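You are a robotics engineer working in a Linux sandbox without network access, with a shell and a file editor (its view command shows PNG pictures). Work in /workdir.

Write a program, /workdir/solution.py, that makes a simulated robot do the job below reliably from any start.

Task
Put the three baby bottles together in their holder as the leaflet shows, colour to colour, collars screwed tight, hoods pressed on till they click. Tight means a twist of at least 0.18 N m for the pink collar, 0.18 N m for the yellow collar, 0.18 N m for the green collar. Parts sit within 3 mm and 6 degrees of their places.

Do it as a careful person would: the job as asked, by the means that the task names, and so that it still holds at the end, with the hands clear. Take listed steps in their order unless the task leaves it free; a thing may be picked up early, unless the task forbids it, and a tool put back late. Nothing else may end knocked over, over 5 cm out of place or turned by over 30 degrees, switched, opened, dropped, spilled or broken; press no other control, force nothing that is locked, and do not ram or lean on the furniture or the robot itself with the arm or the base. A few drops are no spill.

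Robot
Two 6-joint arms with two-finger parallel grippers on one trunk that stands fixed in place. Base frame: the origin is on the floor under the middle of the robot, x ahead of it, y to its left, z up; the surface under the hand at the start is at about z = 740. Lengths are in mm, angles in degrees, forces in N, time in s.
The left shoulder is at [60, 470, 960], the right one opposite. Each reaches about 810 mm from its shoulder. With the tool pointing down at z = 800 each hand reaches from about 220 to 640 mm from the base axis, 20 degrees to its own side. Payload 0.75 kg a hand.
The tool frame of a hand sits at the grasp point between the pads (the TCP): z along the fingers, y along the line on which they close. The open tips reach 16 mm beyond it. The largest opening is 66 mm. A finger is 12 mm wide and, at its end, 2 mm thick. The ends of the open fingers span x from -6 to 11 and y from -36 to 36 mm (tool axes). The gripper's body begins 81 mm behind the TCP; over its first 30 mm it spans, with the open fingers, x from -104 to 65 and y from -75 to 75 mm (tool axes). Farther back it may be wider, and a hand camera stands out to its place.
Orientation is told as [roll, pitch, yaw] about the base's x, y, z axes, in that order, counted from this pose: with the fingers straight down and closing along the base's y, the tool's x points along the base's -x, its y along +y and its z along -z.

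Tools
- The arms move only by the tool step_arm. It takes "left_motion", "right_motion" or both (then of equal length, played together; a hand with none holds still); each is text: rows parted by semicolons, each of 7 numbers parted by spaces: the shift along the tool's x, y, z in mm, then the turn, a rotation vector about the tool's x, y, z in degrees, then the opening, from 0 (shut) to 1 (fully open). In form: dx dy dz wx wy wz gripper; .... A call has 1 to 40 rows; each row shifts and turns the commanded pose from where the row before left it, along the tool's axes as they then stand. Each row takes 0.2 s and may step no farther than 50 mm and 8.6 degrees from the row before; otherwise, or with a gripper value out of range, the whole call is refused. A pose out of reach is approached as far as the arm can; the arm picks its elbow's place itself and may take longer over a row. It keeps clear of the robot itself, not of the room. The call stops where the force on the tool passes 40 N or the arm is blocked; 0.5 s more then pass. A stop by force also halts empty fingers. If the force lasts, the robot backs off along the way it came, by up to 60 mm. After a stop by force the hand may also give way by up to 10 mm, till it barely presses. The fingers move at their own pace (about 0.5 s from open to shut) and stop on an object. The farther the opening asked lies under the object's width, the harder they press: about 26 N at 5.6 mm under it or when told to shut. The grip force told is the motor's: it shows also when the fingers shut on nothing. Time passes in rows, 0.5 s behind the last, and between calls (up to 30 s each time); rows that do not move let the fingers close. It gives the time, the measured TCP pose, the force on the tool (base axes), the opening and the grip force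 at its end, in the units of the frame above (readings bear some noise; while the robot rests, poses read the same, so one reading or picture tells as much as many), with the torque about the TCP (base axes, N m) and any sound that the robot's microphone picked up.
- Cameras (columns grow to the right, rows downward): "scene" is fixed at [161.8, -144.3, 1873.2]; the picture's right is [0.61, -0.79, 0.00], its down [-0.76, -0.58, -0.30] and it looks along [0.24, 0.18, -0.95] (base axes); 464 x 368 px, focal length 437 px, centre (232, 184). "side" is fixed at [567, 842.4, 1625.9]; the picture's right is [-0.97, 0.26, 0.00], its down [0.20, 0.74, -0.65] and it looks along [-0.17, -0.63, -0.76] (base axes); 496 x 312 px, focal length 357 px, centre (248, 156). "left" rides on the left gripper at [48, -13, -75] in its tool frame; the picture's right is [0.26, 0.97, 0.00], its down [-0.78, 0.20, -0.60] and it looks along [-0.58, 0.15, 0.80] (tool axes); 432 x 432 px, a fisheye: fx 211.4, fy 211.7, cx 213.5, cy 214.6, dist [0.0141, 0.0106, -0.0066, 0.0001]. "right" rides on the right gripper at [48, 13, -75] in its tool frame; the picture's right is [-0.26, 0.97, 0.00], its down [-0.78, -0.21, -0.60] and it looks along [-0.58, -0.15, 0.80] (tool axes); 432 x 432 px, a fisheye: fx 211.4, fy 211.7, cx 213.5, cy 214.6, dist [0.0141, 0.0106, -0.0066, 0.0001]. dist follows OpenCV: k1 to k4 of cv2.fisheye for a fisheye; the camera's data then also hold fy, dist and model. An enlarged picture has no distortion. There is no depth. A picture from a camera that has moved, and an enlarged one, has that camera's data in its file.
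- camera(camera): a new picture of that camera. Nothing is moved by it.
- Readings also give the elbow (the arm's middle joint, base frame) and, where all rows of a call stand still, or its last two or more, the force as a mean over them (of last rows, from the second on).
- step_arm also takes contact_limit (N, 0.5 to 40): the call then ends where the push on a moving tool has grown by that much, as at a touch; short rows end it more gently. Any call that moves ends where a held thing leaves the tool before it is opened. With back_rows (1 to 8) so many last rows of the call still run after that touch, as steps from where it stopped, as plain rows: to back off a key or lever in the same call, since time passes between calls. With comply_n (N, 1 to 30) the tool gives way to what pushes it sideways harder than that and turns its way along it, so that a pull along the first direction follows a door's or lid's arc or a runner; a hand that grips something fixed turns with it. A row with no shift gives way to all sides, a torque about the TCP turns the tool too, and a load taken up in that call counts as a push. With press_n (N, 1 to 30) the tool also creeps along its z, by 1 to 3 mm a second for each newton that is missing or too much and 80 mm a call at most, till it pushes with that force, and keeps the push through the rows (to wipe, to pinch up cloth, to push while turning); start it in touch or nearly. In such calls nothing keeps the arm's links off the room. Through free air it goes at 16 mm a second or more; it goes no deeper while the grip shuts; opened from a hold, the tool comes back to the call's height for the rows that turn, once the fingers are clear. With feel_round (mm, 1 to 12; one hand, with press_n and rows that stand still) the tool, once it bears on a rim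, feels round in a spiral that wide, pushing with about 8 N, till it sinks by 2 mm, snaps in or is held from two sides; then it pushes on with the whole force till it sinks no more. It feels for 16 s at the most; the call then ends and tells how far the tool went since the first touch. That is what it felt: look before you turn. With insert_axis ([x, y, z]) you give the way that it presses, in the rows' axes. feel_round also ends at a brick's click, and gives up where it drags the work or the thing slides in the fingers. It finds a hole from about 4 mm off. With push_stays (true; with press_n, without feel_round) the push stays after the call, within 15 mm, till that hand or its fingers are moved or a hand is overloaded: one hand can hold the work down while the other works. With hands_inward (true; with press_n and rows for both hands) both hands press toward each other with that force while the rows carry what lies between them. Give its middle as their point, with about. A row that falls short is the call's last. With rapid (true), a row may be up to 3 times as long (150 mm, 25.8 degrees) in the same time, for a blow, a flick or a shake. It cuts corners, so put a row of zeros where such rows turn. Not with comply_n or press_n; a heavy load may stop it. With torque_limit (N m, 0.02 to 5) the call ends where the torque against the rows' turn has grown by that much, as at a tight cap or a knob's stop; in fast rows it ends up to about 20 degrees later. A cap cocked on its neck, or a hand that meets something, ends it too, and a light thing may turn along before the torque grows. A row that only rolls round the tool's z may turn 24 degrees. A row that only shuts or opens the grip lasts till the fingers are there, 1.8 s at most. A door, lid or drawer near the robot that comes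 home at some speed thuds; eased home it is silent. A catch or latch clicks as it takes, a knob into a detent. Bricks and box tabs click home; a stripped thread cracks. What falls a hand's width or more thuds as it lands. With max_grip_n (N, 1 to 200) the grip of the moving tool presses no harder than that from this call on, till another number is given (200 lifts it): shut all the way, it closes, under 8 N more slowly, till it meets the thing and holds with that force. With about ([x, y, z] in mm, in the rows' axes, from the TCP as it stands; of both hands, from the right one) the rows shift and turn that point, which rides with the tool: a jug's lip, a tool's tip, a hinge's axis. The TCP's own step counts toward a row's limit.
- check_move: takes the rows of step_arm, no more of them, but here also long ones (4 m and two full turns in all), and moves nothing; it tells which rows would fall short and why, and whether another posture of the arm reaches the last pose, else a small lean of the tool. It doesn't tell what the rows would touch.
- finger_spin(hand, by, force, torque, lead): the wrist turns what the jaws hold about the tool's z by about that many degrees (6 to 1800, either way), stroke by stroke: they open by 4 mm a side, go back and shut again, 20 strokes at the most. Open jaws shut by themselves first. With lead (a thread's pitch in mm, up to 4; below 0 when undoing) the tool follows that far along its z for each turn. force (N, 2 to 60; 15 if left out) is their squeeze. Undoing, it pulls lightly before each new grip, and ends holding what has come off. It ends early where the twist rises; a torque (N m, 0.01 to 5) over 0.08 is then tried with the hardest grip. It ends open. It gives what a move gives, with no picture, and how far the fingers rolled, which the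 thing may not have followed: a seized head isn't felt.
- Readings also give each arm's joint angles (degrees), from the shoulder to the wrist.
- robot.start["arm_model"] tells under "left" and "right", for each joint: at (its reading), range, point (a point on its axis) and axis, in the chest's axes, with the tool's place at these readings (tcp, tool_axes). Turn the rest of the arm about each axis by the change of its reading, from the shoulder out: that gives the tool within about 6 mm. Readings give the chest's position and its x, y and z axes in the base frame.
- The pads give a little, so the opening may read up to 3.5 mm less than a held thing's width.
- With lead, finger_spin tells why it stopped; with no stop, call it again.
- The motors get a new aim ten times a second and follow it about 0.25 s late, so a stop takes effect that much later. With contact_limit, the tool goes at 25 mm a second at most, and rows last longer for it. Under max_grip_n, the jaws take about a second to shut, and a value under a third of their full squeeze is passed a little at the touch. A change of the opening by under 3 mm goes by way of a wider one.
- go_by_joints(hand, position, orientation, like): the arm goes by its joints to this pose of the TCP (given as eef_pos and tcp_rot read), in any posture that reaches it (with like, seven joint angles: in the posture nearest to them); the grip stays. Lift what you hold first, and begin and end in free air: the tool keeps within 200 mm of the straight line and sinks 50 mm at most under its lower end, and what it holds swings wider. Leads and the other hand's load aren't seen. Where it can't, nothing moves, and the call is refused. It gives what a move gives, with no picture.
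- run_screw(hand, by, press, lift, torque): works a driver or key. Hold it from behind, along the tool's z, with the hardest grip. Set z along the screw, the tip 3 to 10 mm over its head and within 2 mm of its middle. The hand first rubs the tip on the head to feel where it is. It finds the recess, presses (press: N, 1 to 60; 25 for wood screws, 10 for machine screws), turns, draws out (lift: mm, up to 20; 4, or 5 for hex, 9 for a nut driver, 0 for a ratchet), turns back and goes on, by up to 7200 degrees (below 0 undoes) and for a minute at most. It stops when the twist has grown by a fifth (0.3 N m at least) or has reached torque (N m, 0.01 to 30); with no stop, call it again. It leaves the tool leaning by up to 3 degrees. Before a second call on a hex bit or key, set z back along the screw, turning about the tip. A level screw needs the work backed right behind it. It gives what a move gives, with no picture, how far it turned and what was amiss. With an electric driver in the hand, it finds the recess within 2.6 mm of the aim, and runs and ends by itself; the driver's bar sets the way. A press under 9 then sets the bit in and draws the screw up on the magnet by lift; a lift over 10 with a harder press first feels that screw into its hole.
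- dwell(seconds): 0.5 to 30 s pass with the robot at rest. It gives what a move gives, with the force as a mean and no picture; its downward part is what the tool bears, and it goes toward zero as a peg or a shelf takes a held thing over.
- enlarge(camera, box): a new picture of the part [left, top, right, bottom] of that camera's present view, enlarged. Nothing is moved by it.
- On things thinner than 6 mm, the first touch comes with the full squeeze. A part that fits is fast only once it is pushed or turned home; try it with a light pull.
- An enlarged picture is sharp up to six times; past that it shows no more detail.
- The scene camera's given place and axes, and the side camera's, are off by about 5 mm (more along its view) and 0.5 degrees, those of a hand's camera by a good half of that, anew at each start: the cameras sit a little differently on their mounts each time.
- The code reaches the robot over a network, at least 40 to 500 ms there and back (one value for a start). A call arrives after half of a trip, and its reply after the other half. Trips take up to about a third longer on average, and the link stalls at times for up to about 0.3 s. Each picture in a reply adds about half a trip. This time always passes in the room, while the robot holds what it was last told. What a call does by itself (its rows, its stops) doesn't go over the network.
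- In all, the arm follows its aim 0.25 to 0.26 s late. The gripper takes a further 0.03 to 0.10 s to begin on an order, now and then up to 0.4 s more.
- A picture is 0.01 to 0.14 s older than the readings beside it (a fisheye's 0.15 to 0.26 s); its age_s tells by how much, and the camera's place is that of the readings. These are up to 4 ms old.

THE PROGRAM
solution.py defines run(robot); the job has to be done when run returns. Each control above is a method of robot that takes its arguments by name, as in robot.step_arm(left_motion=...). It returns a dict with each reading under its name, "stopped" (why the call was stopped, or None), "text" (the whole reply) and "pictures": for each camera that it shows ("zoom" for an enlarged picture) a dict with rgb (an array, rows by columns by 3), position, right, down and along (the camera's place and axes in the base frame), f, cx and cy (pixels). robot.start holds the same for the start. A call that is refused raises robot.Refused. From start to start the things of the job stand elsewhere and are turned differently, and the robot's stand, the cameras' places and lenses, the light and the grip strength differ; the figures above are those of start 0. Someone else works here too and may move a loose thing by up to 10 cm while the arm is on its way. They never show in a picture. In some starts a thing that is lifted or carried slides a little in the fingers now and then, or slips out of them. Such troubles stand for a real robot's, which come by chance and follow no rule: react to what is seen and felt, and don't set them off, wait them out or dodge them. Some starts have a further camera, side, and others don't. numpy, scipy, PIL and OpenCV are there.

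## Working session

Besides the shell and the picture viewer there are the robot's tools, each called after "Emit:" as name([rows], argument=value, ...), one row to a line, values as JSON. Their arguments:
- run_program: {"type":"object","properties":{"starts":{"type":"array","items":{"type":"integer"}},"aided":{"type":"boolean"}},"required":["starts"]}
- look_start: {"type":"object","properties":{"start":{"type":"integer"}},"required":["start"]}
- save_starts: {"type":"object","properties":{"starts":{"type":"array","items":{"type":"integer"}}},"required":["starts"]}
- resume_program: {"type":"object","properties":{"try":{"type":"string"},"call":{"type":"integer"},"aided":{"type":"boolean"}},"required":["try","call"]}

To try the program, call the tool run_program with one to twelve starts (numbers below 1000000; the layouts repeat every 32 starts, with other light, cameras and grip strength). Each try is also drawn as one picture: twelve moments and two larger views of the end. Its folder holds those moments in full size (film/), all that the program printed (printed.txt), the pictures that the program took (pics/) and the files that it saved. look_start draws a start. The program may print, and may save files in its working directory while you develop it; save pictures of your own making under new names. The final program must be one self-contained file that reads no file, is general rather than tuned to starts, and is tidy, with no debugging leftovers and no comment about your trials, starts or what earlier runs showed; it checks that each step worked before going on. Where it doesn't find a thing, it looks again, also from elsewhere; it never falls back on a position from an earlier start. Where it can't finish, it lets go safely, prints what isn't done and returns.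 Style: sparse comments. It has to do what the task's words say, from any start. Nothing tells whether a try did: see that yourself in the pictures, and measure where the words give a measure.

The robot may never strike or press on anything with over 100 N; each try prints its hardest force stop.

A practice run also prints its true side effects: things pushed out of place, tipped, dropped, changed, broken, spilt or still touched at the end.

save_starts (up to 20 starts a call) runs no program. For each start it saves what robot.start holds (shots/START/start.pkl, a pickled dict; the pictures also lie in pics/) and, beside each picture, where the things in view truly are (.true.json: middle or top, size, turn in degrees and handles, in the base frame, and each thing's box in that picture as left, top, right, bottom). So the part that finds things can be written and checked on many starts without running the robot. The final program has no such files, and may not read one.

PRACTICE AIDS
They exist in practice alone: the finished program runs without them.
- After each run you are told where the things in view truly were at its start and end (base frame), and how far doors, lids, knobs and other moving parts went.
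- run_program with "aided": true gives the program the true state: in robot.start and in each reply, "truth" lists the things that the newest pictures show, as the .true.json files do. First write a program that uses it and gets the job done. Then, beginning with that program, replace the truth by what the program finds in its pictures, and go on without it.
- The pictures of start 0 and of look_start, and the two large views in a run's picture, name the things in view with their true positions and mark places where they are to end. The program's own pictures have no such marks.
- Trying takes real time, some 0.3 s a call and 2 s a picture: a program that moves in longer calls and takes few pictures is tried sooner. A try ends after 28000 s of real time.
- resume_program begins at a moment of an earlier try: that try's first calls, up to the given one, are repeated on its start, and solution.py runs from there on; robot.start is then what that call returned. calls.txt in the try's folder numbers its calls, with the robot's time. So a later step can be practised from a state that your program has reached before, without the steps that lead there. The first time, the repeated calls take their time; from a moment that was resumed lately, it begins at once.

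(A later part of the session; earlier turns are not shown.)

```bash
cd /workdir && wc -l src/*.py && cat dev/build.sh dev/sub.py && cat src/a_geo.py src/b_view.py
```

```text
  182 src/a_geo.py
  172 src/b_view.py
  159 src/b_w_find.py
  282 src/c_arm.py
  351 src/d_world.py
  187 src/e_plan.py
  589 src/f_job.py
 1922 total
#!/bin/bash
# build.sh [experiment file]
cd /workdir
cat src/*.py dev/dbg.py ${1:-dev/main_dbg.py} > solution.py; python3 -m py_compile solution.py
def sub(f,a,b):
    f='/workdir/src/'+{'G':'a_geo.py','V':'b_view.py','F':'b_w_find.py','A':'c_arm.py','W':'d_world.py','P':'e_plan.py','J':'f_job.py'}[f]
    s=open(f).read(); assert s.count(a)==1,(f,s.count(a),a); open(f,'w').write(s.replace(a,b))
def between(f,a,z,b):
    f='/workdir/src/'+{'G':'a_geo.py','V':'b_view.py','F':'b_w_find.py','A':'c_arm.py','W':'d_world.py','P':'e_plan.py','J':'f_job.py'}[f]
    s=open(f).read(); assert s.count(a)==1,(f,s.count(a),a); i=s.index(a); j=s.index(z,i+1) if z else len(s); open(f,'w').write(s[:i]+b+s[j:])
"""Assemble three baby bottles in their holder: bottles, vent tubes, teats, collars, hoods."""
import itertools
from collections import Counter, namedtuple
from contextlib import suppress

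import cv2
import numpy as np
from scipy import ndimage
from scipy.linalg import block_diag
from scipy.spatial.transform import Rotation

TABLE = 740.0
UP = np.array([0.0, 0.0, 1.0])
DOWN = np.diag([-1.0, 1.0, -1.0])
COLOURS = ('pink', 'yellow', 'green')
ORDER = ('bottle', 'vent', 'teat', 'collar', 'hood')

# Where a part is gripped: height over its foot, radius there, and how far the fingertips reach past that point.
Grip = namedtuple('Grip', 'height radius depth')
GRIPS = {'bottle': Grip(97, 20, 7), 'vent': Grip(60, 19.4, 3.5), 'teat': Grip(10.5, 13.6, 4),
         'collar': Grip(10.5, 27, 6), 'hood': Grip(18, 26.5, 9)}
# Where it goes: its foot over the table, how far above that it enters and is clear, and the push that seats it.
Seat = namedtuple('Seat', 'height entry clear push')
SEATS = {'bottle': Seat(12, 26, 26, 5), 'vent': Seat(60, 14, 56, 4), 'teat': Seat(124, 5, 8, 3),
         'collar': Seat(111, 15.5, 51, 6), 'hood': Seat(122.5, 7.5, 40, 17)}


# ---------------------------------------------------------------- geometry

def unit(v):
    return v / (np.linalg.norm(v, axis=-1, keepdims=True) + 1e-12)


def norm(v):
    return np.linalg.norm(v, axis=-1)


def ramp(x, lo, hi):
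    return np.clip((x - lo) / (hi - lo), 0, 1)


def turn(v):
    """Rotation matrix of a rotation vector in degrees."""
    return Rotation.from_rotvec(np.radians(v).reshape(-1, 3)).as_matrix().reshape(*np.shape(v), 3)


def turn_of(R):
    return np.degrees(Rotation.from_matrix(R).as_rotvec())


def rot_y(a):
    return turn(np.multiply.outer(a, [0.0, 1.0, 0.0]))


def rot_z(a):
    return turn(np.multiply.outer(a, UP))


def angle(a, b):
    return np.degrees(np.arccos(np.clip(np.sum(a * b, -1), -1, 1)))


def align(a, b):
    """The shortest rotation that takes direction a to direction b."""
    axis = np.cross(a, b)
    if norm(axis) < 1e-6:
        axis = np.cross(a, [0.6, 0.8, 0.0])
    return turn(unit(axis) * angle(a, b))


def heading(a):
    a = np.radians(a)
    return np.stack([np.cos(a), np.sin(a), 0 * a], -1)


def bearing(v):
    return np.degrees(np.arctan2(v[..., 1], v[..., 0]))


def eased(count):
    """Shares of a way, one a row, that start and end gently."""
    return (1 - np.cos(np.pi * np.arange(1, count + 1) / count))[:, None] / 2


class Shape:
    """A solid of revolution; the profile (r, z) runs from the axis outward, up and back."""

    def __init__(self, profile):
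        self.profile = p = np.array(profile, float)
        self.sides = np.roll(p, -1, 0) - p
        self.normals = unit(self.sides[:, ::-1] * [1, -1])
        self.radius, self.height = p.max(0)
        self.span = np.hypot(self.radius, self.height / 2)
        mask = np.zeros((int(self.height * 4) + 9, int(self.radius * 4) + 9), np.uint8)
        corners = np.where(p[:, :1] == 0, p - [2, 0], p) + [0, 1]
        cv2.fillPoly(mask, [np.round(corners * 64).astype(np.int32)], 1, shift=4)
        self.mask = cv2.erode(mask, np.ones((3, 3), np.uint8)) > 0
        self.skin = np.vstack([heading(np.linspace(0, 360, int(3 * r) + 2)) * r + UP * z for a, side in zip(p, self.sides)
                               for r, z in np.linspace(a, a + side, int(norm(side) / 2) + 2)])

    def contains(self, P):
        i = np.clip((P[..., 2] + 1) * 4 + 0.5, 0, self.mask.shape[0] - 1).astype(int)
        j = np.clip(np.hypot(P[..., 0], P[..., 1]) * 4 + 0.5, 0, self.mask.shape[1] - 1).astype(int)
        return self.mask[i, j]

    def outline(self, eye, step):
        """Rows of point, tangent and outward normal along the contours seen from eye."""
        rho, facing = np.hypot(eye[0], eye[1]) + 1e-6, np.arctan2(eye[1], eye[0])
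        rows = []
        for (r, z), side, before, n in zip(self.profile, self.sides, np.roll(self.normals, 1, 0), self.normals):
            if r > 0 and before[0] * n[1] > before[1] * n[0]:
                a = np.linspace(0, 2 * np.pi, max(12, int(2 * np.pi * r / step)), endpoint=False)
                sight = np.c_[rho * np.cos(a) - r, np.full(len(a), eye[2] - z)]
                a = a[(sight @ before) * (sight @ n) < 0] + facing
                c, s, one, m = np.cos(a), np.sin(a), np.ones(len(a)), before + n
                rows.append(np.c_[r * c, r * s, z * one, -s, c, 0 * one, m[0] * c, m[0] * s, m[1] * one])
            count = int(norm(side) / step + 0.5)
            if n[0] > 0.05 and count:
                limb = (n[0] * r - n[1] * (eye[2] - z)) / (n[0] * rho)
                q = [r, z] + side * ((np.arange(count) + 0.5) / count)[:, None]
                for a in facing + np.arccos(limb) * np.array([1, -1]) if abs(limb) < 1 else ():
                    plane = np.array([[np.cos(a), np.sin(a), 0], UP])
                    rows.append(np.c_[q @ plane, np.tile(np.r_[side @ plane, n @ plane], (count, 1))])
        return np.vstack(rows)


SHAPES = {
    'ring': Shape([(0, 12), (33, 12), (33, 36.5), (32, 37.8), (29, 37.8), (27.8, 36.2), (27.8, 13), (0, 13)]),
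    'plate': Shape([(0, 0), (24, 0), (24, 12), (0, 12)]),
    'bottle': Shape([(0, 0), (25, 0), (27, 2), (27, 75), (25.5, 81), (20.5, 87), (20, 92), (20, 99),
                     (19.3, 104), (17, 104), (17, 88), (0, 88)]),
    'vent': Shape([(0, 0), (4.4, 0), (4.4, 39), (14.5, 48), (14.5, 54), (19.4, 54), (19.4, 63), (9, 63),
                   (9, 68), (0, 68)]),
    'teat': Shape([(0, 0), (19.5, 0), (19.5, 2.5), (13.5, 2.5), (13.7, 11), (11.9, 17), (7.9, 21), (5.3, 25),
                   (5.2, 29), (5.7, 33.3), (4.2, 36.8), (0, 38.2)]),
    'collar': Shape([(22, 0), (26.8, 0), (27, 14.5), (25, 17.5), (23, 17.5), (23, 23.5), (21.8, 24.8),
                     (14.6, 24.8), (14.6, 22.5), (22, 22.5)]),
    'hood': Shape([(0, 0), (26.5, 0), (26.5, 28), (24.3, 38.6), (19.2, 45.3), (13.9, 47.4), (8, 48.7), (0, 49)]),
}
RING_PITCH = 88.0


class Solid:
    """A shape with a colour at a pose; p is the middle of its foot."""
    shunned = ()

    def __init__(self, kind, colour, p, R=None):
        self.kind, self.colour, self.shape = kind, colour, SHAPES[kind]
        self.p = np.array(p, float)
        self.R = np.eye(3) if R is None else R

    @property
    def axis(self):
        return self.R[:, 2]

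    @property
    def middle(self):
        return self.p + self.axis * self.shape.height / 2

    @property
    def tint(self):
        return {'bottle': 'white', 'vent': 'blue', 'teat': 'amber'}.get(self.kind, self.colour)

    def at(self, p, R=None):
        return Solid(self.kind, self.colour, p, self.R if R is None else R)

    @property
    def lean(self):
        return angle(self.axis, UP)

    def skin(self, every=1):
        return self.p + self.shape.skin[::every] @ self.R.T

    def hides(self, X, eye):
        span = self.shape.span
        sight = unit(eye - X)
        t = np.sum((self.middle - X) * sight, 1)
        near = (norm(X + t[:, None] * sight - self.middle) < span) & (t > -span)
        if near.any():
            ts = np.maximum(t[near, None] + np.linspace(-span, span, int(span * 1.5)), 1.5)
            near[near] = self.shape.contains((X[near, None] + ts[..., None] * sight[near, None] - self.p) @ self.R).any(1)
        return near


# ---------------------------------------------------------------- pictures

def likeness(c, tint):
    """How much RGB values (0 to 1) look like a tint, from 0 to 1."""
    R, G, B = c[..., 0], c[..., 1], c[..., 2]
    S = R + G + B + 0.06
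    if tint == 'white':
        return ramp(np.ptp(c, axis=-1) / S, 0.23, 0.14) * ramp(S, 0.5, 0.9)
    if tint == 'wood':
        return ramp((R - B) / S, 0.12, 0.2)
    S = S * (1 - 0.5 * ramp(c.max(-1), 0.85, 1.0))  # colours fade where they are overexposed
    if tint == 'green':
        return ramp((G - np.maximum(R, B)) / S, 0.0, 0.06)
    if tint == 'blue':
        return ramp((B - R) / S, 0.13, 0.22)
    if tint == 'pink':
        return ramp((R - G) / S, 0.06, 0.12) * ramp((B - G) / (np.abs(R - G) + 0.02), -0.22, 0.03)
    if tint == 'yellow':
        return ramp((G - B) / S, 0.14, 0.21) * ramp((R - G) / S, -0.06, 0.0)
    if tint == 'amber':
        return ramp((G - B) / S, 0.12, 0.18) * ramp((R - G) / S, 0.02, 0.07) * ramp(R, 0.15, 0.35)
    return ramp(c.max(-1), 0.3, 0.18) * ramp(np.ptp(c, axis=-1), 0.09, 0.05)


class View:
    """A picture with its camera, pinhole or fisheye."""

    def __init__(self, picture):
        self.rgb = picture['rgb'].astype(np.float32) / 255
        self.p = np.array(picture['position'], float)
        u, _, vt = np.linalg.svd(np.array([picture['right'], picture['down'], picture['along']], float).T)
        self.R = u @ vt
        self.dist = picture.get('dist')
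        self.f = np.array([picture['f'], picture.get('fy', picture['f'])])
        self.c = np.array([picture['cx'], picture['cy']]) - (0.5 if self.dist is None else 0.0)
        self.placed, self.support = False, {}
        self.blind = np.zeros(self.rgb.shape[:2], np.uint8)
        if self.dist is not None:
            self.blind[:] = 1
            cv2.circle(self.blind, (int(self.c[0]), int(self.c[1])), int(self.f[0] * 1.08), 0, -1)

    def project(self, X):
        c = (X - self.p) @ self.R
        if self.dist is None:
            return c[..., :2] / np.maximum(c[..., 2:], 1e-3) * self.f + self.c
        r = norm(c[..., :2])[..., None] + 1e-9
        t = np.minimum(np.arctan2(r, c[..., 2:]), 1.6)
        return c[..., :2] / r * t * np.polyval([*self.dist[::-1], 1], t * t) * self.f + self.c

    def sees(self, uv):
        h, w = self.blind.shape
        u, v = np.clip(uv[..., 0], 0, w - 1).astype(int), np.clip(uv[..., 1], 0, h - 1).astype(int)
        return (u > 2) & (v > 2) & (u < w - 4) & (v < h - 4) & (self.blind[v, u] == 0)

    def pixel_size(self, X):
        return norm(X - self.p) / self.f[0]

    def contour(self, rows):
        """Pixels and outward picture normals of outline rows."""
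        X = rows[:, :3]
        uv = self.project(X)
        n = unit(self.project(X + 0.1 * unit(rows[:, 3:6])) - uv)[:, ::-1] * [1, -1]
        outward = self.project(X + 0.1 * unit(rows[:, 6:])) - uv
        return X, uv, n * np.sign(np.sum(n * outward, 1))[:, None]

    def outline(self, solid, others):
        step = max(1.2, 2.5 * self.pixel_size(solid.middle))
        rows = solid.shape.outline((self.p - solid.p) @ solid.R, step)
        rows = (rows.reshape(-1, 3) @ solid.R.T).reshape(-1, 9) + np.r_[solid.p, np.zeros(6)]
        rows = rows[self.sees(self.project(rows[:, :3]))]
        sight = unit(solid.middle - self.p)
        for other in [solid] + [o for o in others if o is not solid]:
            offset = other.middle - self.p
            if len(rows) and norm(np.cross(offset, sight)) < solid.shape.span * 1.6 + other.shape.span:
                rows = rows[~other.hides(rows[:, :3], self.p)]
        return self.contour(rows)

    def is_smooth(self, solid):
        """Whether the solid shows so large and plain that the first edge from inside is its outline."""
        return solid.kind == 'hood' and solid.lean < 45 and self.pixel_size(solid.middle) < 0.75

    def edges(self, X, uv, n, tint, reach, smooth=False):
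        """For each contour point: pixels to the nearest fitting edge, its strength, and pixels per mm."""
        s = np.arange(-reach - 2, reach + 2.01, 0.5)
        line = (uv[:, None] + s[None, :, None] * n[:, None]).astype(np.float32)
        c = np.clip(cv2.remap(self.rgb, line[..., 0], line[..., 1], cv2.INTER_CUBIC), 0, 1)
        s, inner, outer = s[4:-4], c[:, :-8], c[:, 8:]
        step = norm(c[:, 6:-2] - c[:, 2:-6])
        contrast = step / (0.15 + (inner + outer).mean(2))
        score = np.minimum(contrast, 0.5 + 0.1 * contrast) * np.exp(-0.5 * (s / reach) ** 2)
        if smooth:
            passed = np.pad(np.cumsum(np.maximum(contrast - 0.1, 0), 1), ((0, 0), (8, 0)))[:, :-8]
            score *= (0.05 + np.maximum(likeness(inner, tint), ramp(inner.min(2), 0.6, 0.75))) * np.exp(-passed / 0.5)
        else:
            glare = ramp(outer.sum(2) / (inner.sum(2) + 0.01), 0.9, 0.6) if tint == 'white' else 0
            score *= (0.05 + likeness(inner, tint)) * (1.15 - likeness(outer, tint) * (1 - glare))
        peak = (step[:, 1:-1] >= step[:, :-2]) & (step[:, 1:-1] > step[:, 2:])
        score = score[:, 1:-1] * peak
        k, i = np.arange(len(uv)), score.argmax(1)
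        a, b, c = step[k, i], step[k, i + 1], step[k, i + 2]
        offset = s[i + 1] + 0.5 * np.clip(0.5 * (a - c) / (a - 2 * b + c - 1e-9), -0.5, 0.5)
        slope = np.stack([np.sum((self.project(X + 0.05 * e) - uv) * n, 1) / 0.05 for e in np.eye(3)], 1)
        return offset, ramp(score[k, i], 0.02, 0.15), slope


def robust_step(J, offset, weight, information, pull, reach):
    """One Gauss-Newton step that discounts stray edges; gives the step, the information and the misfits."""
    x = np.zeros(J.shape[1])
    for scale in (reach, reach / 2, reach / 4):
        misfit = offset - J @ x
        w = weight / (1 + (misfit / max(scale, 0.8)) ** 2) ** 2
        H = J.T @ (J * w[:, None]) + information
        x = np.linalg.solve(H, J.T @ (w * offset) + pull)
    return x, H, offset - J @ x


def point_weight(count):
    """Errors along one outline are alike, so many points count for no more than a few dozen."""
    return min(1.0, 40 / count) / 0.4 ** 2


def fit(views, solid, others, shift, tilt=0.0, reaches=(8, 5, 3, 2, 2), pivot=None, frame=np.eye(3)):
    """Move a copy of solid onto its edges, about as far as shift (mm) and tilt (degrees) allow in frame's axes.

    Gives the copy and the share of its outline that lies on edges.
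    """
    solid = solid.at(solid.p)
    pivot = solid.shape.height / 2 if pivot is None else pivot
    information = block_diag(*(frame / (np.ones(3) * sigma + 1e-3) ** 2 @ frame.T for sigma in (shift, tilt)), 10.0)
    total, count = np.zeros(7), None
    for reach in reaches:
        centre = solid.p + solid.axis * pivot
        found = []
        for view in views:
            X, uv, n = view.outline(solid, others)
            if len(X) > 5:
                offset, strength, slope = view.edges(X, uv, n, solid.tint, reach, view.is_smooth(solid))
                found.append(np.c_[slope, np.radians(np.cross(X - centre, slope)), np.ones(len(X)), offset, strength])
        if not found:
            return solid, 0.0
        J, offset, strength = np.split(np.vstack(found), [7, 8], axis=1)
        offset, strength, count = offset[:, 0], strength[:, 0], count or len(J)
        x, _, misfit = robust_step(J, offset, strength * point_weight(len(J)), information, -information @ total, reach)
        total[:6] += x[:6]
        solid.R = turn(x[3:6]) @ solid.R
        solid.p = centre + x[:3] - solid.axis * pivot
    return solid, np.sum(strength * (np.abs(misfit) < 1.2)) / max(count, len(J))


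class Filter:
    """One Gaussian estimate of all calibrations and of the parts' places."""

    def __init__(self):
        self.x, self.P = np.zeros(0), np.zeros((0, 0))

    def add(self, value, sigma):
        index = len(self.x) + np.arange(len(sigma))
        self.x = np.r_[self.x, np.zeros(len(sigma))]
        self.P = np.pad(self.P, (0, len(sigma)))
        self.reset(index, value, sigma)
        return index

    def reset(self, index, value, sigma):
        self.x[index] = value
        self.P[index, :] = self.P[:, index] = 0
        self.P[index, index] = np.square(sigma)

    def loosen(self, index, ways):
        """Admit unknown motion of the entries; each row of ways is one way of moving."""
        self.P[np.ix_(index, index)] += ways.T @ ways
```

```bash
cd /workdir && cat src/f_job.py
```

```text
# ---------------------------------------------------------------- the job

PARKED = {'left': np.array([85, -45, 135, 0, 85, 0.0]), 'right': np.array([-15, -45, 135, 0, 85, 0.0])}
OUTLOOKS = {'left': (((400, 200), 0, 0), ((380, 60), 15, 70), ((440, 380), 10, -70), ((380, 500), 0, 0)),
            'right': (((420, -150), 10, -70), ((360, -20), 15, 60), ((380, -200), 0, 0))}
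THREAD_TURN, THREAD_PITCH, COLLAR_DROP = 546.0, 4.0, 6.0
TIGHT = 0.22


class Job:
    def __init__(self, robot):
        self.world = World(robot)
        self.out, self.unsure, self.target, self.tries = set(self.world.arms), [], None, Counter()
        self.fast = set()  # collars that are tight and hoods that have clicked

    def count(self, *what):
        self.tries[what] += 1
        return self.tries[what]

    # getting about

    def park(self, arm):
        if arm in self.out:
            arm.move(route(arm, *arm.pose_at(PARKED[arm.side]), self.world.ground()))
            self.out.remove(arm)

    def travel(self, arm, p, R):
        for other in self.world.arms:
            if other is not arm:
                self.park(other)
        self.out.add(arm)
        arm.move(route(arm, p, R, self.world.ground()), rest=1)

    def withdraw(self, arm, height):
        """Straight up as far as the arm's reach allows, then leaning."""
        p, R = arm.pose()
        steps = np.arange(height, 0, -3)
        straight = steps[arm.margin(p + UP * steps[:, None], R) > min(0.5, arm.margin(p, R) - 1)].max(initial=0)
        path = arm.line(p + UP * straight, R, 12)
        if straight < height:
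            path += arm.line(*raised(arm, p, R, p[2] + height), 12, (p + UP * straight, R))
        arm.move(path, rest=1)

    def look_at(self, point, tried):
        """Look at a point from a side that isn't among the tried headings."""
        R = tool(TILTS[:6, None], HEADINGS)
        p = point + UP * 95 - heading(HEADINGS) * 60
        seen = sum((20 * ramp(angle(heading(HEADINGS), heading(way)), 80, 0) for way in tried), 0)
        ground = self.world.ground()
        crowd = ground.cost(p[:, None] + hand_points(OPEN) @ np.swapaxes(R, -1, -2))
        cost = np.array([strain(arm, p, R) + seen + crowd for arm in self.world.arms])
        side, tilt, way = np.unravel_index(cost.argmin(), cost.shape)
        tried.append(HEADINGS[way])
        arm = self.world.arms[side]
        self.travel(arm, p[way], R[tilt, way])
        return arm, self.world.look(arm)

    # finding the parts

    def look_round(self, arm, shift=0.0):
        for (x, y), tilt, yaw in OUTLOOKS[arm.side]:
            p = np.array([x, y + shift, 950.0])
            self.travel(arm, p, tool(tilt, bearing(p - arm.shoulder)) @ rot_z(-yaw))
            yield self.world.look(arm)

    def survey(self, needed):
        """Find the needed parts: from above, then with the hand cameras, which this also calibrates."""
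        world = self.world
        for attempt in range(3):
            for arm in world.arms:
                self.park(arm)
            above = world.look_from_above()
            for arm in world.arms[::-1]:
                if arm.doubt() > 0.6 or any(part.state == 'lost' for part in needed):
                    for view in self.look_round(arm, (0, 40, -40)[attempt]):
                        if view.placed and attempt:
                            world.follow_holder(view, arm)
                            world.search(view, arm, fallen=True, least=0.3)
            world.observe(above, world.scene)
            world.clutter.add(above, world.standing(), world.plate())
            if all(arm.doubt() < 0.6 for arm in world.arms) and all(part.state != 'lost' for part in needed):
                return
        world.refuted.clear()

    def examine(self, part):
        """See from two sides how a fallen part rests."""
        world, first, tried = self.world, part.at(part.p), []
        views = [self.look_at(first.middle, tried)[1] for _ in range(2)]
        others = [other for other in world.standing() if other is not part]
        guesses = [first] + [solid for view in views for lying in (False, True)
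                             for _, solid in candidates(view, part.kind, part.colour, others, lying)[:4]]
        fits = [fit(views, guess, others, [5, 5, 1], [2, 2, 12] if guess.lean > 20 else 0) for guess in guesses]
        solid, support = max(fits, key=lambda item: item[1] * all(apart(item[0], other) for other in others))
        note('examined', part, '%.2f' % support, solid.middle, round(solid.lean), round(bearing(solid.axis)), truth_near(solid.middle, 60))  #DBG
        part.put(solid if support > 0.42 else first, [1.5, 1.5, 1])
        part.examined, part.missed = True, 0
        if support <= 0.42:
            world.lose(part)

    def tell_bottles_apart(self):
        """Give each loose bottle the colour of its band; gives the pairs of bottle and stack."""
        bottles = [part for part in self.world.having('loose') if part.kind == 'bottle']
        free = [i for i, stack in enumerate(self.world.stacks) if len(stack) == 1]
        tried = {bottle: [] for bottle in bottles}
        for _ in range(3 * len(bottles)):
            bottle = min(bottles, key=lambda part: np.diff(np.sort(part.votes))[-1] + 0.2 * len(tried[part]))
            if np.diff(np.sort(bottle.votes))[-1] > 0.5 or bottle.state != 'loose':
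                break
            self.look_at(bottle.p + bottle.axis * 80, tried[bottle])
        order = max(itertools.permutations(free, len(bottles)),
                    key=lambda order: sum(bottle.votes[i] for bottle, i in zip(bottles, order)))
        return [(bottle, self.world.stacks[i]) for bottle, i in zip(bottles, order)]

    # taking and putting

    def confirm(self, arm, part):
        """Look at a part that is about to be gripped."""
        world = self.world
        view = world.look(arm)
        solid, support = fit([view], part, world.standing(), 5, 6 * (part.lean > 2), (14, 10, 7, 5, 3, 2, 2))
        note('confirm %.2f %.2f' % (view.support.get(part, 0), support), solid.p - part.p, round(solid.lean))  #DBG
        if support > max(0.45, view.support.get(part, 0) + (0.1 if part.lean < 2 else -0.05)):
            part.put(solid, [1, 1, 1], 'fitted' if part.state == 'fitted' else 'loose')
        elif view.support.get(part, 0) < 0.4:
            if part.state != 'fitted':
                world.lose(part)
            raise Trouble("the %s isn't where it was" % part)

    def take(self, arm, part, tilt):
        world, kind = self.world, part.kind
        turns, cost = grasps(arm, part, world.ground(column(world, part)), 15)
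        way, planned, above = cost[tilt].argmin(), part.at(part.p), approach_height(part)
        note('TAKE', part, part.p, round(part.lean), arm.side, 'tilt', TILTS[tilt], 'way', HEADINGS[way], 'cost %.1f' % cost[tilt, way])  #DBG

        def grasp():
            R = align(planned.axis, part.axis) @ turns[tilt, way]
            return grip_point(part) + part.axis * toe(kind, TILTS[tilt]) - R @ pad(kind), R

        p, R = grasp()
        arm.grip = 1.0
        self.travel(arm, *raised(arm, p, R, p[2] + above))
        self.confirm(arm, part)
        if norm(part.middle - planned.middle) > 15 or angle(part.axis, planned.axis) > 20:
            raise Changed('the %s has moved' % part)
        arm.grip = opening(kind) / OPEN
        part.shunned += (R,)
        self.descend(arm, *grasp(), above)
        for _ in range(3):
            self.confirm(arm, part)
            arm.settle(*grasp(), pad(kind), 1.0)
            arm.set_grip(0)
            p, R = arm.pose()
            note('grip', arm.width, R.T @ (grasp()[0] - p), truth_near(part.p, 25))  #DBG
            if -5 < arm.width - 2 * GRIPS[kind].radius < 2:
                break
            arm.set_grip(opening(kind))
        else:
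            raise Trouble('the grip on the %s is wrong' % part)
        arm.held, part.state, part.shunned = part, 'held', ()
        arm.set_hold(part.at(part.p + R[:, 1] * (R[:, 1] @ (p - grip_point(part)))))
        self.withdraw(arm, 15 + (self.rise_off(part) if part.p[2] > TABLE + 5 else 0))

    def rise_off(self, part):
        stacked = any(norm(stack[0].p[:2] - part.p[:2]) < 20 for stack in self.world.stacks)
        return SEATS[part.kind].clear if stacked else 0

    def descend(self, arm, p, R, height):
        """Come down onto a pose from over it, in stages so short that a touch stays light."""
        over = raised(arm, p, R, p[2] + height)
        path = arm.line(*over, 8) if norm(over[0] - arm.pose()[0]) > 1.5 else []
        for z in np.linspace(height, 0, int(height / 20) + 2)[1:]:
            stage = raised(arm, p, R, p[2] + z) if z else (p, R)
            arm.move(path + arm.line(*stage, 9, over))
            path, over = [], stage
            off = arm.pose()[0] - stage[0]
            if max(norm(off[:2]), off[2]) > 7:
                raise Trouble('the %s hand is blocked' % arm.side)

    def put(self, arm, stack, spot):
        """Lower the held part onto its stack, or onto a spot on the table, and let go."""
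        world, part = self.world, arm.held
        seat = Seat(0, 4, 8, 3) if spot else SEATS[part.kind]
        goal = (lambda: spot) if spot else (lambda: seated(part, stack))
        turns, cost = grasps(arm, goal(), world.ground([] if spot else stack), seat.clear + 6)
        tilt = tilt_in_hand(arm)
        turned = turns[tilt, cost[tilt].argmin()]
        note('PUT', part, goal().p, 'tilt', TILTS[tilt], 'way', HEADINGS[cost[tilt].argmin()], 'cost %.1f' % cost[tilt].min())  #DBG

        def pose(lift):
            R = align(turned @ arm.hold[1][:, 2], goal().axis) @ turned
            return goal().p + UP * lift - R @ arm.hold[0], R

        def height():
            return arm.load().middle[2] - goal().middle[2]

        self.travel(arm, *pose(seat.clear + 6))
        view = world.look(arm)
        if not spot and max(view.support.get(below, 0) for below in stack) < 0.4:
            raise Trouble("the %s isn't where it was" % stack[-1])
        if spot and any(not apart(spot, other) for other in world.standing()):
            raise Trouble('the place for the %s is taken' % part)
        if norm((pose(0)[0] - arm.pose()[0])[:2]) > 3:
            arm.move(arm.line(*pose(seat.clear + 6), 6))
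        inward = -0.7 * heading(bearing(goal().p - arm.shoulder))
        arm.heard, miss, low = '', inward, 0
        clicks = part.kind == 'hood' and not spot
        for attempt in range(8):
            over = min(seat.entry + 3.5, 8 if low else np.inf)
            p, R = pose(over)
            arm.move(arm.line(p + miss, R, 8))
            if not spot:
                mouth = arm.hold[0] + arm.hold[1][:, 2] * 42 * (part.kind == 'vent')
                world.look(arm)
                p, R = pose(over)
                arm.settle(p + miss, R, mouth, 1.5)
            for lift in (seat.entry - 6, 0) if over > 13 else (0,):
                p, R = pose(lift)
                arm.follow(arm.line(p + miss * (lift > 0 or over < 13), R, 3, arm.pose_at(arm.centre)), push=0)
                if height() > lift + 4:
                    break
            else:
                arm.press(seat.push)
                if clicks and not arm.clicked():
                    arm.press(seat.push + 7)
            note('down', arm.load().p - goal().p, arm.force, arm.heard)  #DBG
            # a part that is nearly home may already hold on to the bottle, so it isn't lifted far again
            low += height() < (4 if clicks else 7)
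            if (arm.clicked() if clicks else height() < 2.8) or low > (0 if spot else 2):
                break
            miss = inward + 1.0 * heading(137.5 * attempt) * (attempt > 0)
            arm.ease_off()
            world.loosen(stack[1:] if stack else [], 1.0)
        if not low and not (clicks and arm.clicked()):
            raise Trouble('the %s would not go down' % part)
        arm.ease_off()
        placed = arm.load()
        self.let_go(arm, opening(part.kind))
        if spot:
            part.put(spot.at(np.r_[placed.p[:2], spot.p[2]]), [1.5, 1.5, 0.7])
            part.examined = spot.lean < 20
        else:
            part.put(goal(), [1.2, 1.2, 0.7], 'fitted')
            self.jolted(stack)
            stack.append(part)
            part.to_turn = THREAD_TURN
            if clicks and arm.clicked():
                self.fast.add(part)
        self.withdraw(arm, approach_height(part))

    def jolted(self, stack):
        """Admit that a touch has moved the bottle in its ring, and the holder a little."""
        self.world.loosen(stack[1:], 1.0, 0.25)
        self.world.loosen([each[0] for each in self.world.stacks], 0.5, 0.1)

    def let_go(self, arm, width=OPEN):
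        arm.held = None
        arm.set_grip(width)

    def inspect(self, stack, arm=None):
        """See that the top part of a stack sits straight in its place; else press it home or count it as loose."""
        world, part, tried, views = self.world, stack[-1], [], []
        others = [other for other in world.standing() if other is not part]
        for least in (0.45, 0.45, 0.3):
            views.append(world.look(arm) if arm and not views else self.look_at(part.middle + UP * 10, tried)[1])
            goal = seated(part, stack[:-1])
            goal.p -= UP * COLLAR_DROP * ramp(part.to_turn, THREAD_TURN, 0)
            _, straight = fit(views, goal, others, [1, 1, 0.5], 0.5, (4, 3, 2, 2))
            solid, support = fit(views, goal, others, [2, 2, 2], 1 if part.kind == 'hood' else 3, (12, 8, 5, 3, 2, 2))
            off = solid.middle - goal.middle
            note('inspect', part, '%.2f' % support, off, '%.1f' % solid.lean, '%.2f' % straight, truth_near(part.p, 25))  #DBG
            within = solid.lean < 4.5 and norm(off[:2]) < 3 and abs(off[2]) < 2.5
            if max(support, straight) > least and (within or straight > support - 0.02):
                return
        failures = self.count('seat', part)
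        sunk = part.kind in ('collar', 'hood') and support > 0.45 and off[2] < 7 and solid.lean < 15
        if sunk and failures < 3:
            part.put(solid, [1, 1, 1], 'fitted')
            self.press_home(stack)
            self.unsure.append(stack)
        elif part in self.fast or part.to_turn < THREAD_TURN:
            print("The %s holds fast, but its seat can't be confirmed." % part)
        else:
            stack.pop().put(solid, [2, 2, 2], 'loose' if support > 0.3 else 'lost')
            self.unsure.append(stack)
            raise Trouble("the %s doesn't sit right" % part)

    def press_home(self, stack):
        """Grip a collar or hood as it sits, bring it over the middle of its ring and press it down."""
        part = stack[-1]
        arm, _ = self.grip_top(stack, 5, 12)
        arm.heard = ''
        arm.move(arm.shifted((stack[0].p - part.middle) * [1, 1, 0], 2))
        arm.press(SEATS[part.kind].push + 10)
        if part.kind == 'collar':
            self.fast.discard(part)
        elif arm.clicked():
            self.fast.add(part)
        arm.ease_off()
        self.let_go(arm)
        part.put(part.at(np.r_[stack[0].p[:2], part.p[2]], np.eye(3)), [1.5, 1.5, 2], 'fitted')
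        self.jolted(stack)
        self.withdraw(arm, 50)

    # screwing

    def plan_stroke(self, stack, tips, span):
        """Arm, tilt and run of headings for turning the collar clockwise by up to span degrees."""
        ground, ways = self.world.ground(stack), np.arange(0, -720, -6)
        R = tool(TILTS[:7, None], ways)
        p = tips - R @ [TIP_X, 0, TIP_Z]
        crowd = np.tile(ground.cost(p[:, :60, None] + hand_points(OPEN) @ np.swapaxes(R[:, :60], -1, -2)), 2)
        options = []
        for arm in self.world.arms:
            q = arm.joints_for(p, R)
            margin = np.minimum(arm.margin(p, R), arm.margin(p + UP * 12, R))
            fine = (margin > 2) & (crowd < 14) & (np.abs(q[..., 3]) < 60)
            cost = strain(arm, p, R) + crowd
            for tilt, first in zip(*np.nonzero(fine[:, :60])):
                steps = np.argmin(np.r_[fine[tilt, first:first + int(span / 6) + 2], False]) - 1
                if steps > 1:
                    worth = min(steps * 6, span) / (6 + cost[tilt, first:first + steps + 1].mean())
                    options.append((worth, arm, TILTS[tilt], ways[first], min(steps * 6, span)))
        if not options:
            raise Trouble('no hand can turn the %s' % stack[-1])
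        return max(options, key=lambda option: option[0])[1:]

    def grip_top(self, stack, over_foot, span):
        """Grip a collar or hood with the fingertips that far over its foot; gives the arm and the degrees it can turn."""
        world, collar = self.world, stack[-1]
        arm, tilt, way, span = self.plan_stroke(stack, collar.p + UP * over_foot, span)
        tip = np.array([TIP_X if tilt else 1.5, 0, TIP_Z])
        R = tool(tilt, way)
        note('STROKE', collar, collar.p, arm.side, 'tilt', tilt, 'way', way, 'span', span)  #DBG

        def pose():
            return collar.p + UP * (over_foot + 5 * np.sin(np.radians(tilt))) - R @ tip, R

        p0, R0 = arm.pose()
        if norm(p0 - pose()[0]) < 25 and arm.grip == 1 and self.is_clear(arm, pose()[0], R, stack):
            arm.move(self.round_about(arm, *pose(), tip), rest=1)
        else:
            arm.grip = 1.0
            self.travel(arm, *raised(arm, *pose(), TABLE + 185))
            self.confirm(arm, collar)
            self.descend(arm, *pose(), TABLE + 185 - pose()[0][2])
        self.confirm(arm, collar)
        arm.settle(*pose(), tip, 0.8)
        arm.set_grip(0)
        note('collar grip', arm.width, arm.pose()[0] - pose()[0], truth_near(collar.p, 25))  #DBG
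        if not 41 < arm.width < 56:
            raise Trouble('the grip on the %s is wrong' % collar)
        return arm, span

    def round_about(self, arm, p, R, tip):
        """Joint positions that turn the open hand round the collar to a pose."""
        p0, R0 = arm.pose()
        tilts = angle(R0[:, 2], -UP), angle(R[:, 2], -UP)
        ways = np.array([bearing(R0[:, 1]), bearing(R[:, 1])]) - 90
        rolls = arm.q[5], arm.joints_for(p, R)[5]
        ways[1] += 360 * np.round((ways[0] - (rolls[1] - rolls[0]) - ways[1]) / 360)
        s = eased(int(max(abs(ways[1] - ways[0]), 1.5 * abs(tilts[1] - tilts[0])) / 6) + 3)
        turns = tool(tilts[0] + s[:, 0] * (tilts[1] - tilts[0]), ways[0] + s[:, 0] * (ways[1] - ways[0]))
        return list(arm.joints_for((1 - s) * (p0 + R0 @ tip) + s * (p + R @ tip) - turns @ tip, turns))

    def is_clear(self, arm, p, R, stack):
        path = np.array(self.round_about(arm, p, R, np.array([TIP_X, 0, TIP_Z])))
        X = np.array([at + hand_points(OPEN) @ turned.T for at, turned in map(arm.pose_at, path)])
        return np.minimum(path - JOINT_LO, JOINT_HI - path).min() > 0.5 and self.world.ground(stack).cost(X).max() < 16

    def twist(self, arm, degrees, pace, torque, lead=0.0):
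        """Turn the gripped collar about its own axis, pressing on; gives the degrees turned and the reason of a stop."""
        p, R = arm.pose()
        centre = p + R @ [TIP_X if angle(R[:, 2], -UP) > 3 else 1.5, 0, TIP_Z]
        a = np.linspace(0, degrees, int(degrees / pace) + 2)[1:]
        path = arm.joints_for(centre + rot_z(-a) @ (p - centre) - UP * a[:, None] * lead / 360, rot_z(-a) @ R)
        stopped = arm.follow(path, push=arm.push, rest=3, torque_limit=torque)
        turned = (bearing(R[:, 1]) - bearing(arm.pose()[1][:, 1]) + 20) % 360 - 20
        note('twist', degrees, 'turned %.0f' % turned, 'F', arm.force, 'T', np.round(arm.torque * 100), arm.pose()[0] + arm.pose()[1] @ R.T @ (centre - p) - centre, stopped and stopped[:60])  #DBG
        return turned, stopped

    def unhand(self, arm, stack, turned):
        collar = stack[-1]
        arm.ease_off()
        arm.set_grip(OPEN)
        collar.p = np.r_[collar.p[:2], max(collar.p[2] - turned * THREAD_PITCH / 360, TABLE + SEATS['collar'].height - COLLAR_DROP)]
        self.jolted(stack)

    def bear_down(self, arm, load):
        """Push on the gripped collar until the force reads about that load; False where that was stopped."""
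        push = 10.0
        for _ in range(4):
            if arm.press(push, 3):
                return False
            note('pressed', arm.push, arm.force, arm.width)  #DBG
            if arm.force[2] > load - 2 or push > 34:
                break
            push += min(0.8 * (load - arm.force[2]), 10)
        return True

    def screw(self, stack):
        """Run the collar down and tighten it, pressing so that the bottle can't spin in its ring."""
        collar, load = stack[-1], 28.0
        while collar.to_turn > 35:
            arm, span = self.grip_top(stack, 5, min(collar.to_turn - 10, 290))
            arm.press(11)
            turned, stopped = self.twist(arm, span, 8, 0.15, THREAD_PITCH)
            self.unhand(arm, stack, turned)
            collar.to_turn -= max(turned, 120 if stopped else 25)
        for _ in range(14):
            arm, span = self.grip_top(stack, 18.5, 70)
            total, stopped = 0.0, None
            for _ in range(2):
                if not self.bear_down(arm, load):
                    stopped = 'force'
                    break
                turned, stopped = self.twist(arm, max(span - total, 25), 2.5, TIGHT)
                total += turned
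                if 'torque' not in str(stopped):
                    break
            self.unhand(arm, stack, total)
            if 'torque' in str(stopped):
                self.fast.add(collar)
                collar.to_turn = 0
                self.withdraw(arm, 42)
                return self.inspect(stack, arm)
            load = np.clip(load + (-1.5 if stopped else 2), 22, 35)
        raise Trouble('the %s would not get tight' % collar)

    # the order of work

    def pairs(self, kind):
        """The loose parts of a kind with the stacks that they go on."""
        if kind == 'bottle':
            return self.tell_bottles_apart()
        parts = [part for part in self.world.having('loose') if part.kind == kind]
        stacks = [stack for stack in self.world.stacks if len(stack) == ORDER.index(kind) + 1]
        return [(part, stack) for part in parts for stack in stacks if part.colour in (None, stack[0].colour)]

    def choose(self, kind, planner):
        """The next part, its stack and its move."""
        pairs = self.pairs(kind)
        if not pairs:
            raise Trouble('found no %s' % kind)
        cost = {(part, stack[0]): min(planner.direct(part, stack).cost, planner.taking(part).min() + 20) for part, stack in pairs}
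        count = min(len({key[k] for key in cost}) for k in (0, 1))
        chosen = min((some for some in itertools.combinations(cost, count) if all(len(set(keys)) == count for keys in zip(*some))),
                     key=lambda some: sum(map(cost.get, some)))
        part, stack = min((pair for pair in pairs if (pair[0], pair[1][0]) in chosen), key=lambda pair: planner.taking(pair[0]).min())
        return part, stack, planner.next_move(part, stack)

    def clear_away(self, parts, planner):
        """Bring one of the parts to a free place, if that can be done."""
        for part in parts:
            move = planner.aside(part)
            if move.cost < IMPOSSIBLE:
                self.target = None
                self.take(move.arm, part, move.tilt)
                self.deliver(move.arm, move.spot)
                return True
        return False

    def deliver(self, arm, spot):
        self.put(arm, self.target, spot)
        if not spot:
            self.inspect(self.target, arm)

    def step(self):
        """Do the next thing that the leaflet asks for; gives False when all is done."""
        world = self.world
        for part in world.having('loose'):
            if not part.examined:
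                self.examine(part)
                return True
        if self.unsure:
            stack = self.unsure.pop()
            covering = [part for part in world.having('loose') if norm((part.p - stack[0].p)[:2]) < 20]
            if not covering and len(stack) > 1:
                self.inspect(stack)
            elif covering and self.tries['seat', covering[0]] > 1 and self.clear_away(covering, Planner(world)):
                self.unsure.append(stack)
            return True
        for stack in world.stacks:
            if len(stack) == 5 and stack[-1] not in self.fast:
                self.screw(stack)
                return True
            if len(stack) == 6 and stack[-1] not in self.fast and self.count('click', stack[-1]) < 3:
                self.press_home(stack)
                return True
        done = min(len(stack) for stack in world.stacks) - 1
        if done == len(ORDER):
            return False
        kind = ORDER[done]
        needed = [part for part in world.having('lost') if part.kind in ('ring', kind)]
        if needed:
            self.survey(needed)
            if any(not part.examined for part in world.having('loose')):
                return True
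        planner = Planner(world)
        if kind == 'bottle' and self.clear_away(planner.shut_in_later(), planner):
            return True
        part, self.target, move = self.choose(kind, planner)
        if self.clear_away(planner.in_the_way(part), planner):
            return True
        if move.cost > IMPOSSIBLE:
            part.examined = False
            raise Trouble('no hand can bring the %s to its place' % part)
        self.take(move.arm, part, move.tilt)
        self.deliver(move.arm, move.spot)
        return True

    def free_hands(self):
        for arm in self.out:
            arm.ease_off()
            if not arm.held:
                self.let_go(arm, max(arm.width + 14, 50))
            self.withdraw(arm, 60)

    def set_aside(self, arm):
        key = self.world.arms.index(arm), tilt_in_hand(arm)
        spots = sorted(Planner(self.world).spots(arm.held), key=lambda option: option[1][key])
        if not spots or spots[0][1][key] > IMPOSSIBLE:
            raise Trouble('there is no place for the %s' % arm.held)
        self.put(arm, None, spots[0][0])

    def recover(self, trouble):
        """After a step has failed: get clear, see how things stand, and deal with what a hand still holds."""
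        world = self.world
        self.free_hands()
        holding = [arm for arm in world.arms if arm.held]
        if holding or isinstance(trouble, Dropped):
            for arm in world.arms:
                self.park(arm)
            world.look_from_above()
        if isinstance(trouble, Dropped):
            self.unsure = list(world.stacks)
        for arm in holding:
            part, key = arm.held, (world.arms.index(arm), tilt_in_hand(arm))
            if self.target and self.count('put', part) % 2 and Planner(world).putting(part, self.target)[key] < 20:
                self.deliver(arm, None)
            else:
                self.unsure += [self.target] if self.target else []
                self.set_aside(arm)

    def work(self):
        trouble, patience = None, 20
        for count in range(120):
            try:
                if not count:
                    self.survey(self.world.parts)
                if trouble:
                    self.recover(trouble)
                trouble = None
                if not self.step():
                    return
            except Changed as change:
                print('Planning anew: %s.' % change)
                note('CHANGED', change)  #DBG
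            except Trouble as error:
                print('Trying again: %s.' % error)
                note('TROUBLE', error)  #DBG
                trouble, patience = error, patience - 1
                if not patience:
                    return

    def missing(self):
        for stack in self.world.stacks:
            if len(stack) > 4 and stack[-1] not in self.fast:
                yield ('tightening the %s' if len(stack) == 5 else 'pressing the %s on till it clicks') % stack[-1]
            yield from ('fitting the %s %s' % (stack[0].colour, kind) for kind in ORDER[len(stack) - 1:])

    def run(self):
        refusals = Trouble, self.world.robot.Refused
        try:
            self.work()
        except refusals as error:
            print('Stopping: %s' % error)
        missing = list(self.missing())
        if missing:
            with suppress(*refusals):
                self.free_hands()
        for arm in self.world.arms:
            if arm.held:
                with suppress(*refusals):
                    self.set_aside(arm)
            with suppress(*refusals):
                self.park(arm)
        print('Not done: %s.' % ', '.join(missing) if missing else 'All three bottles are assembled.')
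```

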